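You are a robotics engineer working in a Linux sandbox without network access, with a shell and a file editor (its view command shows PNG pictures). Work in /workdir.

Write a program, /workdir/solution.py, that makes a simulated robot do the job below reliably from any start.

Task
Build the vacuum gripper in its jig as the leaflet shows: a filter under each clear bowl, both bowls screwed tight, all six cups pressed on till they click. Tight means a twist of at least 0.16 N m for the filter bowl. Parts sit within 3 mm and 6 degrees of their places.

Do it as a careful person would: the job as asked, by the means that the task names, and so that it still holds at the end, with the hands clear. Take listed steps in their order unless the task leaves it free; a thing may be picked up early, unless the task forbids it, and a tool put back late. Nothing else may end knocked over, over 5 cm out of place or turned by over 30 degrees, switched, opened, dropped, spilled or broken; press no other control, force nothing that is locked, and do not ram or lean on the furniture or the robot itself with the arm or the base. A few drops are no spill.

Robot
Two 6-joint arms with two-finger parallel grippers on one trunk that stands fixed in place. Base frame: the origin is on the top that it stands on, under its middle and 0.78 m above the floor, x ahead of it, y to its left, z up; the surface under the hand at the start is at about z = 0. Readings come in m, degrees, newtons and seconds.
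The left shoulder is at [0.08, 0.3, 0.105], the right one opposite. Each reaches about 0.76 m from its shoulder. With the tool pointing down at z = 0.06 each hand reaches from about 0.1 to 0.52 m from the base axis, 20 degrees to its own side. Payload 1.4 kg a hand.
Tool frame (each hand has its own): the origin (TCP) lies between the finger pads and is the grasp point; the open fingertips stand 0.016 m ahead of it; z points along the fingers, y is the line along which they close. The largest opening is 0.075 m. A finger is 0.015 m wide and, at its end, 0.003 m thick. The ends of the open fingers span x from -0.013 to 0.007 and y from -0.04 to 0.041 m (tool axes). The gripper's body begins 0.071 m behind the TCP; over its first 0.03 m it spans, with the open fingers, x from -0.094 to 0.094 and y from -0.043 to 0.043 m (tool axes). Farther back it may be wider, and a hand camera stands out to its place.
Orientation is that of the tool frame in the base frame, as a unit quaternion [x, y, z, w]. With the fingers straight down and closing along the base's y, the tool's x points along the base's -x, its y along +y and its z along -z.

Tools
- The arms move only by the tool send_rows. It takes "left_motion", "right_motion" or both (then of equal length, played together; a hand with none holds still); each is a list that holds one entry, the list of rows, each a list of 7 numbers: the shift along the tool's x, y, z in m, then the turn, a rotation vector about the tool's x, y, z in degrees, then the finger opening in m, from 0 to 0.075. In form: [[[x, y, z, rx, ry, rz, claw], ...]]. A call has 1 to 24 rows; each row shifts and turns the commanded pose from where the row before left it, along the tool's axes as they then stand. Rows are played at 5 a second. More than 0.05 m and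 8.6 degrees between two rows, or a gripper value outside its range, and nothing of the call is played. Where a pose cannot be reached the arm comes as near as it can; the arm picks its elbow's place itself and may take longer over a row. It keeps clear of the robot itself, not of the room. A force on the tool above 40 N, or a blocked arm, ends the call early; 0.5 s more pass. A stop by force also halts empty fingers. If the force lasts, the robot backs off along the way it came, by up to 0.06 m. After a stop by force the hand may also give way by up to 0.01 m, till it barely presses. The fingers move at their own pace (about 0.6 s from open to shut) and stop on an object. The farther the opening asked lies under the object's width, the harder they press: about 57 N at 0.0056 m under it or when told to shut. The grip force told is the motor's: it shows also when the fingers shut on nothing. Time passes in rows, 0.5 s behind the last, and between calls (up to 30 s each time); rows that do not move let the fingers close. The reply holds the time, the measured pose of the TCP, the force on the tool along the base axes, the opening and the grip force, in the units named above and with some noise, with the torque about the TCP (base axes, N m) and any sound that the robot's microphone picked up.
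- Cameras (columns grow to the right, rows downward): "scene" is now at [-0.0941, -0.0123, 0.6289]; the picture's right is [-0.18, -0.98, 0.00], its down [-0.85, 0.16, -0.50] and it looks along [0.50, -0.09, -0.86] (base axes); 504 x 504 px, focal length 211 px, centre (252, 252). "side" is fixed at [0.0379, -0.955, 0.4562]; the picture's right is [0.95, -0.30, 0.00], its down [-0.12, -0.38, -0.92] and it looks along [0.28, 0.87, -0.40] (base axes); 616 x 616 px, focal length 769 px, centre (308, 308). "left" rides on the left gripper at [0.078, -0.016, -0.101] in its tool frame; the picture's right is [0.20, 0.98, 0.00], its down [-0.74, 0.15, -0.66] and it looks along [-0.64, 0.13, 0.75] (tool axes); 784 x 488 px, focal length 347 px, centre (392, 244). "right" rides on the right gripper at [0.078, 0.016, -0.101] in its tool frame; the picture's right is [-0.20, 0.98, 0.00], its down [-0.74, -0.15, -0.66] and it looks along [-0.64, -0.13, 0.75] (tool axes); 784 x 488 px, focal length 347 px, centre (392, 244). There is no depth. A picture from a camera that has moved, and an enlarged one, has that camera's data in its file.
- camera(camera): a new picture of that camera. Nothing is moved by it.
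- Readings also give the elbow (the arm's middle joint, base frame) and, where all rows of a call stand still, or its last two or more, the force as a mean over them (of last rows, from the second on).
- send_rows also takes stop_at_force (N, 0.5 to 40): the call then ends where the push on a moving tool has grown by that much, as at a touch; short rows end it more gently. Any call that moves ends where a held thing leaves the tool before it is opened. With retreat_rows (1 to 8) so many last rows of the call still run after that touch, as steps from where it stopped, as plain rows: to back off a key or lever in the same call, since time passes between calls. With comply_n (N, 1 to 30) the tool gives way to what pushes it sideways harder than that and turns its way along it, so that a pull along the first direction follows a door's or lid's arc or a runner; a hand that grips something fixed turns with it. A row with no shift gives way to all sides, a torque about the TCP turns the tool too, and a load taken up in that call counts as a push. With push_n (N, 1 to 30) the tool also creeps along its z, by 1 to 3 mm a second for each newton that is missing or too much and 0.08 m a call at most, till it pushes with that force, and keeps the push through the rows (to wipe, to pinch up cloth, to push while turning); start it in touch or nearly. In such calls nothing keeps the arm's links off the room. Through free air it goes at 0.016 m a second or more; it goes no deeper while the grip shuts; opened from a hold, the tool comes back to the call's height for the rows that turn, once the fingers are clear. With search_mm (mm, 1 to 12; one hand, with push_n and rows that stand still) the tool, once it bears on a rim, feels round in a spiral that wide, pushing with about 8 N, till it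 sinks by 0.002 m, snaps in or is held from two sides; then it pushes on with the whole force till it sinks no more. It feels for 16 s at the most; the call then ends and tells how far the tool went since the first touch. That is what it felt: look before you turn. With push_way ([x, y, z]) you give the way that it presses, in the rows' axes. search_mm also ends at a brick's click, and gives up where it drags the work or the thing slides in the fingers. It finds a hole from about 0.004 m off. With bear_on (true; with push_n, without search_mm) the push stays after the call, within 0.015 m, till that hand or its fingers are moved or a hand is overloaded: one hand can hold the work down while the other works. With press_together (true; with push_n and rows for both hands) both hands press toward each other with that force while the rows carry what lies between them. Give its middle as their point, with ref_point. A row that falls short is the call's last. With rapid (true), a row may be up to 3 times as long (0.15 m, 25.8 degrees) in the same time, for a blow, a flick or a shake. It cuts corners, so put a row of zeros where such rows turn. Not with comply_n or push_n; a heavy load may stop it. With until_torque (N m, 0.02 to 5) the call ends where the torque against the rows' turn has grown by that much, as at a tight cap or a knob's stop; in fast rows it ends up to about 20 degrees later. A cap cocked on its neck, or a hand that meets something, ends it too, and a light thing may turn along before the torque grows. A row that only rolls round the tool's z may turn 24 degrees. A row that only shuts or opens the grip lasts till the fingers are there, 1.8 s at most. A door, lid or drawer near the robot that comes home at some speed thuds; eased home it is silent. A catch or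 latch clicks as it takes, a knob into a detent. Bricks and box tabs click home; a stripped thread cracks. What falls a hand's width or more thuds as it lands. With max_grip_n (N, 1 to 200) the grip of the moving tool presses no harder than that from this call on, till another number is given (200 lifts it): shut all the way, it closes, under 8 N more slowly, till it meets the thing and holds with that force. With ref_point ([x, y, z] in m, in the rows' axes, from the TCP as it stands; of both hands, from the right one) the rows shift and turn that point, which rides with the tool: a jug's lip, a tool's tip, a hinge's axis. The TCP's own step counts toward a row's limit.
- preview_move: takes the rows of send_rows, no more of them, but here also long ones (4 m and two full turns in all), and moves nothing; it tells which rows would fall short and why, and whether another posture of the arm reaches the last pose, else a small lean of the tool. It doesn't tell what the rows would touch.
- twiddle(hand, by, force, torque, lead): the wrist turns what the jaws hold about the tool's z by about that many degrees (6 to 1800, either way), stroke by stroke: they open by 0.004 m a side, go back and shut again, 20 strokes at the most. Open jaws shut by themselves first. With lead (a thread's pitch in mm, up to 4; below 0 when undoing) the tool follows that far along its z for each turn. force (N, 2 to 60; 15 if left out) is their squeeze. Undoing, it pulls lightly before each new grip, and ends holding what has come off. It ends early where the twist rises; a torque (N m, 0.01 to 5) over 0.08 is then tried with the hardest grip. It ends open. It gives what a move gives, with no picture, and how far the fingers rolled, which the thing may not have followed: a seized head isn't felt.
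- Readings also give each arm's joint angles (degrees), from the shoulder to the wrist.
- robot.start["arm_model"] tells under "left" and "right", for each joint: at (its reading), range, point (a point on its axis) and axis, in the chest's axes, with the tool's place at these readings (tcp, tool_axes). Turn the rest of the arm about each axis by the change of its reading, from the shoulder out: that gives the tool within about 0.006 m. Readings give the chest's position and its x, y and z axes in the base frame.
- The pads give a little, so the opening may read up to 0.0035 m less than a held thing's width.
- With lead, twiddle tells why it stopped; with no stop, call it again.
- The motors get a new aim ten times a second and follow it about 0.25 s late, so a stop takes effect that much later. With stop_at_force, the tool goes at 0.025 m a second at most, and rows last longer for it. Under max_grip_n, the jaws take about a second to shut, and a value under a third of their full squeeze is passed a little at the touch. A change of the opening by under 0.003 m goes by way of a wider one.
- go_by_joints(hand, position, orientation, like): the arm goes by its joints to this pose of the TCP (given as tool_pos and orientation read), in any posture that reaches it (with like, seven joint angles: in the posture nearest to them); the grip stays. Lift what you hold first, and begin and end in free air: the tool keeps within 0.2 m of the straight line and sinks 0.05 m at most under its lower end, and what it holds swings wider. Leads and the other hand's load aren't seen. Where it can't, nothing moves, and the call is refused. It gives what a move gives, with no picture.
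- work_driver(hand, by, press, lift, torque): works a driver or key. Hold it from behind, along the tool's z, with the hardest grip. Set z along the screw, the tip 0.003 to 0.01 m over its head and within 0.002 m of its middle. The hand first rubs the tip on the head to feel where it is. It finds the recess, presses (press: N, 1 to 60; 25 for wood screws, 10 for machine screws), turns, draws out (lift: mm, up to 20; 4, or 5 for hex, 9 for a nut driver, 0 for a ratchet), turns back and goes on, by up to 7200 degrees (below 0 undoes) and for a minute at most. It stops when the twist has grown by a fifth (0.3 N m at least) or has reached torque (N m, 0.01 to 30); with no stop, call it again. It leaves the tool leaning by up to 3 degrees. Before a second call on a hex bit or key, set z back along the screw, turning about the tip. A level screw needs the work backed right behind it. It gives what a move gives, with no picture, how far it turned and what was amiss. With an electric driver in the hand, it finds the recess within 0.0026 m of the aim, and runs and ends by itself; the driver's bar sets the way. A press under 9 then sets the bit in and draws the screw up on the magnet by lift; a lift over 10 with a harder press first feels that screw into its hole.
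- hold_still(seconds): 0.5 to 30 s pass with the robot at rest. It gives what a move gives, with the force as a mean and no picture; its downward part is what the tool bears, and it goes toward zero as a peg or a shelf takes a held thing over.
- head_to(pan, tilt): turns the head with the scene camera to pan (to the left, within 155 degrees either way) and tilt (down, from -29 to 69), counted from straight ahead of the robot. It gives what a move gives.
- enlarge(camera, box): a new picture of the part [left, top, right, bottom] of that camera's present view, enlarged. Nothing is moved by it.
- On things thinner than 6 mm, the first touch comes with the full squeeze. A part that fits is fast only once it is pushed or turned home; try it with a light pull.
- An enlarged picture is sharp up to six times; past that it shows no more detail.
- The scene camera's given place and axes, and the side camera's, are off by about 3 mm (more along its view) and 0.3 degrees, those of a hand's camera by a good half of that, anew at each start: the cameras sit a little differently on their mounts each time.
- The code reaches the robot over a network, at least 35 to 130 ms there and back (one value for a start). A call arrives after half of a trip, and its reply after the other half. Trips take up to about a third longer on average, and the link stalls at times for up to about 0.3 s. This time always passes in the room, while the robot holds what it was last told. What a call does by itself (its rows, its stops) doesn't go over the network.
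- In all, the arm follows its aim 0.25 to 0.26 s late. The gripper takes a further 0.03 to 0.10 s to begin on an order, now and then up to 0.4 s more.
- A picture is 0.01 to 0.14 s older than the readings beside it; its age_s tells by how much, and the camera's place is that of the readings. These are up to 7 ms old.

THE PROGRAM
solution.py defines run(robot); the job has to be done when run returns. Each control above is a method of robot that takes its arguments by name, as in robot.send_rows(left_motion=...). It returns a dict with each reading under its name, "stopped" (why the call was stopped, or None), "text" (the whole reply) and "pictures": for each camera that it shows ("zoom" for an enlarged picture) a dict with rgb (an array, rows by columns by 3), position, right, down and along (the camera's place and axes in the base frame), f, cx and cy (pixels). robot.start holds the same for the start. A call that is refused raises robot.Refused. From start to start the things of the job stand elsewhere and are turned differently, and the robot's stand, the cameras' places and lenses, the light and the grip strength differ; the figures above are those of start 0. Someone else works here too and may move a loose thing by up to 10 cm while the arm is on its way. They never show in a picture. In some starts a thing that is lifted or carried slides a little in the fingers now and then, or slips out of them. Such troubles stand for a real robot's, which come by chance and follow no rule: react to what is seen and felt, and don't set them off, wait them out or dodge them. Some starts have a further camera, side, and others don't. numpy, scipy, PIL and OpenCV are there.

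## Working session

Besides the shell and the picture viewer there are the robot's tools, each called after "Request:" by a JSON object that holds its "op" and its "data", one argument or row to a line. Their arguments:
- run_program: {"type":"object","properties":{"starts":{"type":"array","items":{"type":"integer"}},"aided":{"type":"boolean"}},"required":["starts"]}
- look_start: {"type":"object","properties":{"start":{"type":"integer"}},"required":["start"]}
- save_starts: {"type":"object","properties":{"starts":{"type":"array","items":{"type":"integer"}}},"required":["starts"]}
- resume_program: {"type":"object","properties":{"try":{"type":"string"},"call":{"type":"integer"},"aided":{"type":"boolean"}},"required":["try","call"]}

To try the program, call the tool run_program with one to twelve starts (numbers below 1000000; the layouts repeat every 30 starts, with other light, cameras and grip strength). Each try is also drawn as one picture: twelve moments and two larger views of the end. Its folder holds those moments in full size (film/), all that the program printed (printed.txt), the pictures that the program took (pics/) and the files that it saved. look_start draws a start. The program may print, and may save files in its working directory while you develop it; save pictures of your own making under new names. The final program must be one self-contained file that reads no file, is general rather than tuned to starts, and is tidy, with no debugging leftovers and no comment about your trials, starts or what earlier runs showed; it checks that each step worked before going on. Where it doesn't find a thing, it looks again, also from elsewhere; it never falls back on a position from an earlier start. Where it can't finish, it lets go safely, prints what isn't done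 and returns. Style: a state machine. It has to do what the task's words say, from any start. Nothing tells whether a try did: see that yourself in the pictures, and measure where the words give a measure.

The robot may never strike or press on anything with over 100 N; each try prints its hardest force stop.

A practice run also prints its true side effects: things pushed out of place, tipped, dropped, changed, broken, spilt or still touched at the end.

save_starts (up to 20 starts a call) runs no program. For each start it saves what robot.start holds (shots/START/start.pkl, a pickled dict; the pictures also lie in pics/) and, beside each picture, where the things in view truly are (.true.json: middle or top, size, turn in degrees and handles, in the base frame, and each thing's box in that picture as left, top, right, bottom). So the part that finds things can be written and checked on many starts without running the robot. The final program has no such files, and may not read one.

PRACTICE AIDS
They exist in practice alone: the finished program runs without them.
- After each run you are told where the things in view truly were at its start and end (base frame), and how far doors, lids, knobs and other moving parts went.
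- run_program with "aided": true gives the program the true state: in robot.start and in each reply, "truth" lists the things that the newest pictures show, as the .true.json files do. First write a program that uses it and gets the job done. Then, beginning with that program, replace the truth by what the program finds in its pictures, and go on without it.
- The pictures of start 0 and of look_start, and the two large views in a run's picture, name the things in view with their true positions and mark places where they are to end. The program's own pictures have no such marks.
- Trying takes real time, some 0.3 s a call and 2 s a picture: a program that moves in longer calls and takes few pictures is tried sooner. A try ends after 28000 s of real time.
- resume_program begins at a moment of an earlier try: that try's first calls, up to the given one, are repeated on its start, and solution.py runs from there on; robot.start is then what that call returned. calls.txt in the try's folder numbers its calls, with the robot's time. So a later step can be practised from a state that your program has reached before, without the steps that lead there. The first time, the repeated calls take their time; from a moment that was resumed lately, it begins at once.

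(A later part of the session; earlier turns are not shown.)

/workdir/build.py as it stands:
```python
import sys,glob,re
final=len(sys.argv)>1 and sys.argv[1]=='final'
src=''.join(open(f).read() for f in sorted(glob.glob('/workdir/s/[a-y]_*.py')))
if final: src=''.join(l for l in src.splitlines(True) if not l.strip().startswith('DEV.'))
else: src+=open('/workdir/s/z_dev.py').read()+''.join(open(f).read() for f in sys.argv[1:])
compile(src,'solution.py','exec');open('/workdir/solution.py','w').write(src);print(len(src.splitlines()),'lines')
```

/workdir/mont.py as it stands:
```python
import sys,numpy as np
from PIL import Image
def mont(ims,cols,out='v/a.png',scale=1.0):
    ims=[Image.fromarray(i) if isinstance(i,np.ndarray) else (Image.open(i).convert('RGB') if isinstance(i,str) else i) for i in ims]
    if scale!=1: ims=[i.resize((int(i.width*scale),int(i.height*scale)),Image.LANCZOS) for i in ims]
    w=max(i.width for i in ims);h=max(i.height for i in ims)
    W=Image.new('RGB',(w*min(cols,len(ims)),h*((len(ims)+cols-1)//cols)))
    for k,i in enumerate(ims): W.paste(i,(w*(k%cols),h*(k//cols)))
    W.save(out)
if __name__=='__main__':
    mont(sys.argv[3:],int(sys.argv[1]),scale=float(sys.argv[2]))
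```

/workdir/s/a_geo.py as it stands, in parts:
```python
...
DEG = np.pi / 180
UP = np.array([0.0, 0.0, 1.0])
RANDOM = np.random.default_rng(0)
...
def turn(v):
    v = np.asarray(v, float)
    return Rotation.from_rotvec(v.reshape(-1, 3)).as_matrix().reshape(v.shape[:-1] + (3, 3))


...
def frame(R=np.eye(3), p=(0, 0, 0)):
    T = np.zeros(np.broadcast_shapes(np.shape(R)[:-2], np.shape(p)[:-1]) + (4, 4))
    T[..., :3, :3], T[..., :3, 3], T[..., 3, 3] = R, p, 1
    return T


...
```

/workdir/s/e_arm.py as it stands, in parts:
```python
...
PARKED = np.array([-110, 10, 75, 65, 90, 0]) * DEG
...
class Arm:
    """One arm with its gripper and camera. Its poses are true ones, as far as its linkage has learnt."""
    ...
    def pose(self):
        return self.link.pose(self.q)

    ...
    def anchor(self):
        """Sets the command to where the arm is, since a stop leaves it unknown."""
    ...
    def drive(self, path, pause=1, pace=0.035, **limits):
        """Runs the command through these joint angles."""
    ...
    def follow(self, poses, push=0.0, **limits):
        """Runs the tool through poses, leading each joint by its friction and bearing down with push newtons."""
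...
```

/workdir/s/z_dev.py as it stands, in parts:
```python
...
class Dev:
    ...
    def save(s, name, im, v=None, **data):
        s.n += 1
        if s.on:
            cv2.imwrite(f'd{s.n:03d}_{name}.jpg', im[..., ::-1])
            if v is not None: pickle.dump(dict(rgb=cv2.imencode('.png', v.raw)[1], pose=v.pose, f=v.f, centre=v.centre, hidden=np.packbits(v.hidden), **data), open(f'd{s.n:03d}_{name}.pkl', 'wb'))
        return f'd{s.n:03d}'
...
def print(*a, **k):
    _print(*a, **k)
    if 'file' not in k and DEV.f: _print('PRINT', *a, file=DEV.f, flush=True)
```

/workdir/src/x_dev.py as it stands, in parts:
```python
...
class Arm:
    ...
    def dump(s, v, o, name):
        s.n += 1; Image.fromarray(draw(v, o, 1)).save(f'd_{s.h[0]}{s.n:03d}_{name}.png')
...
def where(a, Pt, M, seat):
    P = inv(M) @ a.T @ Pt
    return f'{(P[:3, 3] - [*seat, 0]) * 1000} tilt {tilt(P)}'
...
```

```bash
cd /workdir; mkdir -p x; cat > x/ctl.py <<'E'

def run(robot):
    a = Arm(robot, 'right'); rec = []
    q0 = np.array([10, 25, 85, 55, 90, 10]) * DEG - np.array([0, 10, 0, 0, 0, 0]) * DEG
    def step(q, tag, **k):
        a.drive([q], **k); rec.append((tag, a.aim.copy(), a.q.copy()))
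    def centre(tag):
        out = []
        for s in (1, -1):
            a.drive([q0 - s * 3 * DEG, q0], pause=2, pace=0.01); out.append((a.aim - a.q) / DEG)
        print(tag, 'centre', (out[0] + out[1]) / 2, 'half', (out[0] - out[1]) / 2)
    centre('start')
    for i in range(2): a.drive([PARKED, q0 + [0, 0, 0, 0, 0, 1.5], q0])
    centre('travel')
    T = a.link.pose(q0)
    for i in range(2):
        a.follow(T @ frame(turn(np.linspace(0, 1.5, 13)[1:, None] * UP))); a.follow(T @ frame(turn(np.linspace(1.5, 0, 13)[1:, None] * UP)))
    centre('rolls')
    for i in range(2):
        a.follow(T @ frame(turn(np.linspace(0, 1.5, 13)[1:, None] * UP)), until_torque=0.6); a.follow(T @ frame(turn(np.linspace(1.5, 0, 13)[1:, None] * UP)))
    centre('torque')
    a.anchor(); centre('anchored')
    for base in (q0, np.array([-20, 45, 45, 70, 90, -40]) * DEG):
        step(base, 'go'); sign = np.ones(6)
        for i in range(45):
            sign = np.where(RANDOM.random(6) < 0.2, -sign, sign)
            step(a.aim + sign * RANDOM.choice([0.03, 0.1, 0.2, 0.4, 0.7], 6) * DEG, 'small')
    a.drive([], pause=5); rec.append(('wait', a.aim.copy(), a.q.copy()))
    pickle.dump(rec, open('rec.pkl', 'wb'))
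E
python build.py x/ctl.py
```

```text
1554 lines
```

Request:
{"op": "run_program", "data": {
  "starts": [30]
}}

```text
start 30: the program ran to its end; ended at 182 s after 119 calls; force stops 0; side effects: none; picture: runs/015_start30/film.png
truly, at the start (base frame, m): filter middle [0.395, 0.058, 0.023], turned -29.0 degrees; filter middle [0.39, -0.496, 0.023], turned 119.0 degrees; filter bowl middle [0.289, 0.048, 0.031], turned 50.0 degrees; filter bowl middle [0.379, -0.441, 0.031], turned 47.0 degrees; large bellows cup middle [0.375, 0.225, 0.026], turned -90.0 degrees; small bellows cup middle [0.24, 0.152, 0.026], turned 124.0 degrees; large bellows cup middle [0.375, 0.145, 0.026], turned -90.0 degrees; large bellows cup middle [0.296, 0.145, 0.026], turned 81.0 degrees; small bellows cup middle [0.258, -0.286, 0.026], turned -168.0 degrees; large bellows cup middle [0.435, -0.362, 0.026], turned 119.0 degrees; gripper manifold middle [0.324, -0.12, 0.046], turned -90.0 degrees; letter m middle [0.561, -0.188, 0.03], turned -98.0 degrees; gripper kit board middle [0.315, -0.12, 0.016], turned -90.0 degrees; gripper leaflet middle [0.55, 0.085, 0.133], turned -90.0 degrees; letter a middle [0.64, -0.464, 0.072], turned -11.0 degrees; letter box middle [0.666, -0.483, 0.047], turned -102.0 degrees
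truly, at the end (base frame, m): filter middle [0.395, 0.058, 0.023], turned -29.0 degrees; filter middle [0.39, -0.496, 0.023], turned 119.0 degrees; filter bowl middle [0.289, 0.048, 0.031], turned 50.0 degrees; filter bowl middle [0.379, -0.441, 0.031], turned 47.0 degrees; large bellows cup middle [0.375, 0.225, 0.026], turned -90.0 degrees; small bellows cup middle [0.24, 0.152, 0.026], turned 124.0 degrees; large bellows cup middle [0.375, 0.145, 0.026], turned -90.0 degrees; large bellows cup middle [0.296, 0.145, 0.026], turned 81.0 degrees; small bellows cup middle [0.258, -0.286, 0.026], turned -168.0 degrees; large bellows cup middle [0.435, -0.362, 0.026], turned 119.0 degrees; letter a middle [0.64, -0.464, 0.072], turned -11.0 degrees; letter w middle [0.659, -0.534, 0.072], turned -101.0 degrees; letter box middle [0.666, -0.483, 0.047], turned -102.0 degrees; letter r middle [0.641, -0.404, 0.072], turned -101.0 degrees; small letter s middle [0.703, -0.48, 0.064], turned -14.0 degrees; capital letter s middle [0.692, -0.418, 0.072], turned -105.0 degrees
start centre [ 0.01 -0.15 -0.03 -0.07 -0.05 -0.09] half [0.2  0.68 0.03 0.35 0.26 0.3 ]
travel centre [-0.08 -0.13 -0.01 -0.09 -0.06 -0.09] half [0.1  0.67 0.07 0.32 0.24 0.19]
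rolls centre [-0.09 -0.06 -0.14 -0.01 -0.03 -0.05] half [0.28 0.7  0.24 0.3  0.34 0.33]
torque centre [-0.03 -0.12  0.12  0.07  0.04 -0.19] half [0.21 0.52 0.32 0.25 0.26 0.29]
anchored centre [ 0.01  0.1  -0.29 -0.05 -0.05 -0.03] half [0.19 0.58 0.27 0.34 0.25 0.25]
```

```bash
cd /workdir; cat > /tmp/t1.py <<'E'
exec(open('/workdir/dv.py').read())
rec=pickle.load(open('runs/015_start30/rec.pkl','rb'))
A=np.array([r[1] for r in rec])/DEG;Q=np.array([r[2] for r in rec])/DEG
im=np.full((900,1500,3),255,np.uint8)
for j in range(6):
  for b,(i0,i1) in enumerate(((0,46),(46,93))):
    a=A[i0:i1,j]-A[i0,j];q=Q[i0:i1,j]-A[i0,j];mid=(a.max()+a.min())/2;sc=min(45,130/(np.ptp(a)+.8))
    for v,c in((a,(0,0,255)),(q,(255,0,0))):
        P=np.c_[20+b*750+np.arange(len(v))*15,75+150*j-(v-mid)*sc].astype(np.int32);cv2.polylines(im,[P],False,c,1,cv2.LINE_AA)
        for p in P: cv2.circle(im,tuple(map(int,p)),2,c,-1)
    cv2.line(im,(5+b*750,int(75+150*j)),(5+b*750,int(75+150*j-sc)),(0,0,0),3)
Image.fromarray(im).save('v/a.png')
dA=np.diff(A,axis=0);dQ=np.diff(Q,axis=0);L=(A-Q)[:-1];ok=np.array([r[0]=='small' for r in rec[1:]])
for j in range(6):
    x=(L[:,j]+dA[:,j])[ok];y=dQ[ok,j];best=min((np.std(y-g*np.sign(x)*np.maximum(abs(x)-f,0)-h*dA[ok,j]),f,g,h) for f in np.arange(0,1,.02) for g in(.4,.6,.8,1,1.2) for h in (0,.1,.2,.3,.5))
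    print(j,'rms,f,g,h',np.array(best),'lag range',L[:,j].min().round(2),L[:,j].max().round(2))
print(dQ[-1])
E
python /tmp/t1.py
```

```text
0 rms,f,g,h [0.08 0.18 0.6  0.3 ] lag range -0.24 0.42
1 rms,f,g,h [0.17 0.36 0.6  0.  ] lag range -0.92 1.05
2 rms,f,g,h [0.31 0.42 0.8  0.3 ] lag range -1.18 1.1
3 rms,f,g,h [0.27 0.08 0.8  0.  ] lag range -0.91 0.71
4 rms,f,g,h [0.13 0.2  0.6  0.2 ] lag range -0.64 0.53
5 rms,f,g,h [0.1  0.18 0.6  0.2 ] lag range -0.4 0.61
[-0.   -0.01  0.    0.01  0.    0.  ]
```

```bash
cd /workdir && ls && wc -l s/*.py && cat s/a_geo.py s/b_see.py
```

```text
all.txt
build.py
cal9.pkl
dev0.py
dev1.py
dv.py
mont.py
pics
plan_test.py
runs
s
shots
solution.py
src
start0
t1.py
t2.py
t3.py
t4.py
t5.py
t6.py
t7.py
t8.py
t9.py
v
x
   91 s/a_geo.py
  239 s/b_see.py
   88 s/c_link.py
  164 s/d_find.py
  178 s/e_arm.py
  122 s/f_bench.py
  140 s/g_plan.py
  440 s/h_job.py
   63 s/z_dev.py
 1525 total
"""Builds the vacuum gripper in its jig: two filters, two bowls screwed tight, six cups clicked on.

The head camera finds the manifold and the loose parts. Each arm learns its true geometry from its own
camera's views of the manifold. Every part is measured before it is gripped and again in the fingers,
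and every step is checked by sight, sound or feel. The state machine is the class Job, at the end.
"""
import heapq
from dataclasses import dataclass
from functools import cache

import cv2
import numpy as np
from scipy import ndimage
from scipy.spatial.transform import Rotation

MM = 0.001
DEG = np.pi / 180
UP = np.array([0.0, 0.0, 1.0])
RANDOM = np.random.default_rng(0)


# ---------------------------------------------------------------- frames (all of these work on stacks too)

def turn(v):
    v = np.asarray(v, float)
    return Rotation.from_rotvec(v.reshape(-1, 3)).as_matrix().reshape(v.shape[:-1] + (3, 3))


def turn_of(R):
    return Rotation.from_matrix(R.reshape(-1, 3, 3)).as_rotvec().reshape(R.shape[:-1])


def frame(R=np.eye(3), p=(0, 0, 0)):
    T = np.zeros(np.broadcast_shapes(np.shape(R)[:-2], np.shape(p)[:-1]) + (4, 4))
    T[..., :3, :3], T[..., :3, 3], T[..., 3, 3] = R, p, 1
    return T


def inv(T):
    R = T[..., :3, :3].swapaxes(-1, -2)
    return frame(R, -(R @ T[..., :3, 3:])[..., 0])


def carry(T, points):
    points = np.asarray(points)
    return points @ T[..., :3, :3].swapaxes(-1, -2) + (T[..., :3, 3] if points.ndim == 1 else T[..., None, :3, 3])


def shifted(T, d):
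    return frame(T[..., :3, :3], T[..., :3, 3] + d)


def gap(A, B):
    """The shift and the turn, in the outer axes, that bring frame A to frame B."""
    return np.concatenate([B[..., :3, 3] - A[..., :3, 3], turn_of(B[..., :3, :3] @ A[..., :3, :3].swapaxes(-1, -2))], -1)


def norm(v):
    return np.linalg.norm(v, axis=-1)


def unit(v):
    return v / np.maximum(norm(v), 1e-12)[..., None]


def cross(a, b):
    return a[..., [1, 2, 0]] * b[..., [2, 0, 1]] - a[..., [2, 0, 1]] * b[..., [1, 2, 0]]


def angle(a, b):
    return np.arctan2(norm(cross(a, b)), (a * b).sum(-1))


def swing(a, b):
    """The smallest turn that takes direction a to direction b."""
    return turn(unit(cross(a, b + [1e-9, 0, 0])) * angle(a, b)[..., None])


def direction(heading, rise):
    heading, rise = np.broadcast_arrays(heading, rise)
    return np.stack([np.cos(heading) * np.cos(rise), np.sin(heading) * np.cos(rise), np.sin(rise)], -1)


def attitude(yaw, pitch):
    """The tool pointing down with its camera looking towards yaw; pitch swings the fingers that way."""
    x, z = -direction(yaw, pitch), direction(yaw, np.subtract(pitch, np.pi / 2))
    return np.stack([x, cross(z, x), z], -1)


def grid(*ranges):
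    return np.stack(np.meshgrid(*ranges, indexing='ij'), -1).reshape(-1, len(ranges))


# ---------------------------------------------------------------- the kit, as round or six-sided pieces

class Piece:
    """An upright frustum, given in mm. One with no height is a hole's mouth, seen only from the way it faces."""

    def __init__(self, stuff, z0, r0, z1, r1, xy=(0, 0), sides=36, faces=0):
        self.stuff, self.faces = stuff, faces
        self.xy, self.z = np.array(xy) * MM, (z0 * MM, z1 * MM)
        ring = direction(np.arange(sides) * 2 * np.pi / sides, 0.0)
        self.corners = (np.vstack([ring * r0 + UP * z0, ring * r1 + UP * z1]) + [*xy, 0]) * MM


def cup_pieces(colour, neck, waist, fold, lip, hole):
    pieces = [Piece(colour + ':neck', 0, neck, 11.2, neck), Piece(colour + ':lip', 28.8, waist, 33.3, lip),
              Piece(colour + ':rim', 33.3, lip, 34, lip), Piece('hole', 29.6, hole, 29.6, hole, faces=1),
              Piece('hole', 0, hole, 0, hole, faces=-1)]
    for name, foot, z, top, below in ((':low', 11.2, 15.9, 20.1, neck), (':high', 20.1, 24.4, 28.8, waist)):
        pieces += [Piece(colour + name, foot, below, z - 0.5, fold), Piece(colour + name, z - 0.5, fold, z + 0.5, fold),
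                   Piece(colour + name, z + 0.5, fold, top, waist)]
    return pieces


@dataclass(eq=False)
class Kind:
    """A sort of loose part. Its frame has the origin in its foot and z along its axis. Heights of seats are over the table."""
    name: str
    colour: str
    pieces: list
    radius: float
    height: float
    hold: float
    lean: float
    seats: list
    seated: float
    mouth: float

    @property
    def middle(self):
        return UP * self.height / 2


FILTER = Kind('filter', 'white', [Piece('white:side', 0, 9, 28, 9), Piece('hole', 28, 4.2, 28, 4.2, faces=1), Piece('hole', 0, 4.2, 0, 4.2, faces=-1)],
              0.009, 0.028, 0.019, 0.0, [(0, 54), (0, -54)], 0.0485, 0.062)
BOWL = Kind('bowl', 'clear', [Piece('black', 0, 16.3, 11.4, 16.3), Piece('clear', 11.4, 15.45, 40.8, 15.45), Piece('clear', 40.8, 15.45, 44, 12.8)],
            0.0163, 0.044, 0.027, 0.0, [(0, 54), (0, -54)], 0.039, 0.077)
SMALL = Kind('small cup', 'red', cup_pieces('red', 7, 8.2, 11.45, 12.5, 3.25), 0.0125, 0.034, 0.022, 3 * DEG,
             [(36, 0), (-36, 0)], 0.073, 0.083)
LARGE = Kind('large cup', 'blue', cup_pieces('blue', 9, 11.7, 16.45, 18, 4.5), 0.018, 0.034, 0.022, 4.5 * DEG,
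             [(36, 108), (36, -108), (-36, 108), (-36, -108)], 0.073, 0.083)
KINDS = [FILTER, BOWL, SMALL, LARGE]
BOARD, PLATE = (0.13, 0.4, 0.009), (0.055, 0.13, 0.0391)


def manifold_pieces():
    pieces = []
    for kind, neck, barb, tip in ((SMALL, 2.4, 3, 1.7), (LARGE, 3.7, 4.2, 2.95)):
        for xy in kind.seats:
            pieces += [Piece('brass', 39.1, 8.5, 45, 8.5, xy, 6), Piece('steel', 45, 5.4, 68, 5.4, xy), Piece('brass', 68, 8.5, 73, 8.5, xy, 6),
                       Piece('brass', 73, neck, 78, neck, xy), Piece('brass', 78, barb, 83, tip, xy)]
    for xy in FILTER.seats:
        pieces += [Piece('brass', 39.1, 11.25, 48.4, 11.25, xy), Piece('brass', 48.4, 3.4, 62, 3.4, xy)]
    return pieces


MANIFOLD = manifold_pieces()


# ---------------------------------------------------------------- laying models on pictures

def tint(rgb, colour):
    """How surely pixels have that colour, from 0 to 1; None for a colour that has no hue."""
    r, g, b = rgb[..., 0], rgb[..., 1], rgb[..., 2]
    if colour == 'brass':
        return np.clip((g - b) / (g + b + 20) * 2.2 - 0.3, 0, 1) * np.clip((g / (r + 1) - 0.48) * 10, 0, 1)
    if colour == 'blue':
        return np.clip((b - r) / (b + r + 20) * 4 - 0.6, 0, 1)
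    if colour == 'red':
        return np.clip((r - g) / (r + g + 20) * 6 - 0.7, 0, 1)
    return None


def sample(image, uv):
    flat = uv.reshape(-1, uv.shape[-2], 2).astype(np.float32)
    return cv2.remap(image, flat, None, cv2.INTER_LINEAR, borderMode=cv2.BORDER_REPLICATE).reshape(uv.shape[:-1] + image.shape[2:])


class View:
    """A picture, the pose of its camera, and a mask of what is known to be in the way."""

    def __init__(self, picture, pose=None):
        self.rgb = cv2.GaussianBlur(np.asarray(picture['rgb'])[..., :3].astype(np.float32), (0, 0), 0.8)
        axes = np.array([picture['right'], picture['down'], picture['along']], float).T
        self.pose = frame(turn(turn_of(axes)), picture['position']) if pose is None else pose
        self.f, self.centre = float(picture['f']), np.array([picture['cx'], picture['cy']]) - 0.5
        self.size = np.array(self.rgb.shape[1::-1])
        self.hidden = np.zeros(self.rgb.shape[:2], bool)

    def pixels(self, points):
        """Points in the camera's frame, on the picture."""
        return self.centre + self.f * points[..., :2] / np.maximum(points[..., 2:], 0.005)

    def project(self, points):
        return self.pixels(carry(inv(self.pose), points))

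    def shows(self, uv, border=0):
        return ((uv > border) & (uv < self.size - 1 - border)).all(-1)

    def at(self, image, uv):
        uv = np.clip(uv + 0.5, 0, self.size - 1).astype(int)
        return image[uv[..., 1], uv[..., 0]]

    def shadow(self, hulls):
        """The pixels that these convex things cover; each is given by its corners."""
        mask = np.zeros(self.rgb.shape[:2], np.uint8)
        for corners in hulls:
            cv2.fillConvexPoly(mask, cv2.convexHull(np.round(self.project(corners)).astype(np.int32)), 1)
        return mask > 0


def hulls(pieces, pose):
    return [carry(pose, piece.corners) for piece in pieces]


@dataclass
class Outline:
    """Points on a model's visible edges: in its own frame with their tangents, and on the picture with their normals."""
    points: np.ndarray
    tangents: np.ndarray
    uv: np.ndarray
    normals: np.ndarray
    colours: np.ndarray


def outline(pieces, view, T, spacing=3.0):
    """The outline of a model that stands at T in the camera's frame."""
    eye = inv(T)[:3, 3]
    order = sorted(pieces, key=lambda p: (-round(float(norm(p.xy - eye[:2])), 5), abs(p.faces), -max(p.z[0] - eye[2], eye[2] - p.z[1], 0)))
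    canvas = np.full(view.size[::-1], len(order), np.uint8)
    found = [(np.zeros((0, 3)), np.zeros((0, 3)), np.zeros((0, 2)), np.zeros(0, int))]
    for i, piece in enumerate(order):
        corners = carry(T, piece.corners)
        if corners[:, 2].min() < 0.02 or (piece.faces and piece.faces * unit(eye - UP * piece.z[0])[2] < 0.45):
            continue
        uv = view.pixels(corners)
        a = cv2.convexHull(uv.astype(np.float32), returnPoints=False)[:, 0]
        b = np.roll(a, -1)
        cv2.fillConvexPoly(canvas, np.round(uv[a] * 16).astype(np.int32), i, shift=4)
        sides, run = uv[b] - uv[a], np.r_[0, np.cumsum(norm(uv[b] - uv[a]))]
        steps = np.arange(spacing / 2, run[-1], spacing)
        k = np.searchsorted(run, steps) - 1
        along = (piece.corners[b] - piece.corners[a])[k]
        points = piece.corners[a[k]] + along * ((steps - run[k]) / np.diff(run)[k])[:, None]
        found.append((points, unit(along), unit(sides[k, ::-1] * [1, -1]), np.full(len(k), i)))
    points, tangents, normals, owner = (np.concatenate(column) for column in zip(*found))
    uv = view.pixels(carry(T, points))
    inside, near, far = (view.at(canvas, uv + distance * normals) for distance in (-1.2, 1.8, 3))
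    stuff = np.array([piece.stuff for piece in order] + [''])
    colour = np.array([name.split(':')[0] for name in stuff])
    keep = (stuff[inside] == stuff[owner]) & (stuff[near] != stuff[owner]) & (stuff[far] != stuff[owner])
    keep &= ((near < owner) | (near == len(order))) & view.shows(uv, 5) & ~view.at(view.hidden, uv)
    colours = np.where(colour[far] == colour[owner], 'fold', colour[owner])
    return Outline(points[keep], tangents[keep], uv[keep], normals[keep], colours[keep])


def nearest_edges(view, line, reach, colour):
    """How far out along each normal the picture's edge lies, and how sure that is."""
    steps = np.arange(-reach - 3, reach + 3.01, 0.5)
    across = line.uv[:, None] + steps[:, None] * line.normals[:, None]
    aside = (line.normals[:, ::-1] * [-1, 1])[:, None]
    profile = sum(sample(view.rgb, across + side * aside) for side in (-1, 0, 1)) / 3
    light = np.log(profile + 25)
    slope = norm(light[:, 7:-5] - light[:, 5:-7])
    steps = steps[6:-6]
    worth = slope / (slope + 0.06) * np.exp(-0.5 * (steps / (1.2 * reach)) ** 2)
    worth[:, 1:-1] *= (slope[:, 1:-1] >= slope[:, :-2]) & (slope[:, 1:-1] > slope[:, 2:])
    worth[:, [0, -1]] = 0
    if colour:
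        hue = tint(profile, colour)
        worth *= np.clip(hue[:, 2:-10] - hue[:, 10:-2], 0, 1) * (line.colours == colour)[:, None]
    i, k = np.arange(len(worth)), np.clip(worth.argmax(1), 1, len(steps) - 2)
    a, b, c = slope[i, k - 1], slope[i, k], slope[i, k + 1]
    return steps[k] + 0.25 * np.clip((a - c) / np.minimum(a - 2 * b + c, -1e-9), -1, 1), worth[i, k] * (worth[i, k] > 0.12)


def fit(pieces, view, pose, slack, reaches=(4, 3, 2, 2), colour=None, pivot=np.zeros(3)):
    """Pulls a model's pose on to the picture's edges. slack is how far it may shift along and turn about
    the base axes. Returns the pose, and which of the outline's points lie on an edge."""
    first, hits = pose, np.zeros(1, bool)
    for reach in reaches:
        line = outline(pieces, view, inv(view.pose) @ pose)
        if len(line.uv) < 20:
            break
        offsets, weights = nearest_edges(view, line, reach, colour)
        goals = (line.uv * line.normals).sum(1) + offsets
        for step in range(4):
            points, centre = carry(pose, line.points), carry(pose, pivot)
            seen = carry(inv(view.pose), points)
            miss = goals - (view.pixels(seen) * line.normals).sum(1)
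            pull = view.f / seen[:, 2:] * np.c_[line.normals, -(line.normals * seen[:, :2]).sum(1) / seen[:, 2]] @ view.pose[:3, :3].T
            J = np.c_[pull, cross(points - centre, pull)]
            scale = max(0.6, reach * 0.5 * 0.7 ** step)
            W, prior = weights / (1 + (miss / scale) ** 2), (2 * scale / np.asarray(slack)) ** 2
            back = np.r_[carry(first, pivot) - centre, gap(pose, first)[3:]]
            move = np.linalg.solve(J.T @ (J * W[:, None]) + np.diag(prior), J.T @ (W * miss) + prior * back)
            pose = frame(turn(move[3:]), centre + move[:3]) @ shifted(pose, -centre)
        hits = (weights > 0) & (np.abs(miss) < 1)
    return pose, hits


def seek_brass(view, pose, pivot, slack, count=3000):
    """A random search about a rough pose of the manifold for the one that lays its brass on brass."""
    points = carry(pose, [piece.corners.mean(0) for piece in MANIFOLD if piece.stuff == 'brass']) - pivot
    brass, size = tint(view.rgb, 'brass'), view.f * 0.007 / norm(points + pivot - view.pose[:3, 3]).min()
    tries, spread = RANDOM.normal(size=(count, 6)), 0.35 * np.minimum(1, np.repeat([0.01, 0.1], 3) / slack)
    for step, blur in enumerate((1.3, 1.0, 0.7, 0.5, 0.4, 0.3)):
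        moves = frame(turn(tries[:, 3:] * slack[3:]), pivot + tries[:, :3] * slack[:3])
        uv = view.project(carry(moves, points))
        seen = view.at(cv2.GaussianBlur(brass, (0, 0), blur * size), uv) * view.shows(uv)
        best = np.argsort(0.03 * (tries ** 2).sum(1) - np.sqrt(seen + 0.01).sum(1))[:100]
        tries = (tries[best, None] + RANDOM.normal(size=(100, 30, 6)) * np.linspace(0, 1.5, 30)[:, None] * spread * 0.65 ** step).reshape(-1, 6)
    return moves[best[0]] @ shifted(pose, -pivot)


class Camera:
    def __init__(self, robot, name):
        self.robot, self.name = robot, name
        self.lens = View(robot.start['pictures'][name])

    def take(self, pose=None, centre=None, size=None):
        """A new view: the whole one, or one enlarged to show size on each side of a point."""
        if centre is None:
            return View(self.robot.camera(camera=self.name)['pictures'][self.name], pose)
        lens, point = self.lens, carry(inv(pose), centre)
        half = lens.size / 2 * np.clip(2 * lens.f * size / max(point[2], 0.02) / lens.size[1], 1 / 6, 1)
        middle = np.clip(lens.pixels(point), half, lens.size - half)
        box = np.round([middle - half, middle + half]).astype(int).ravel().tolist()
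        return View(self.robot.enlarge(camera=self.name, box=box)['pictures']['zoom'], pose)
```

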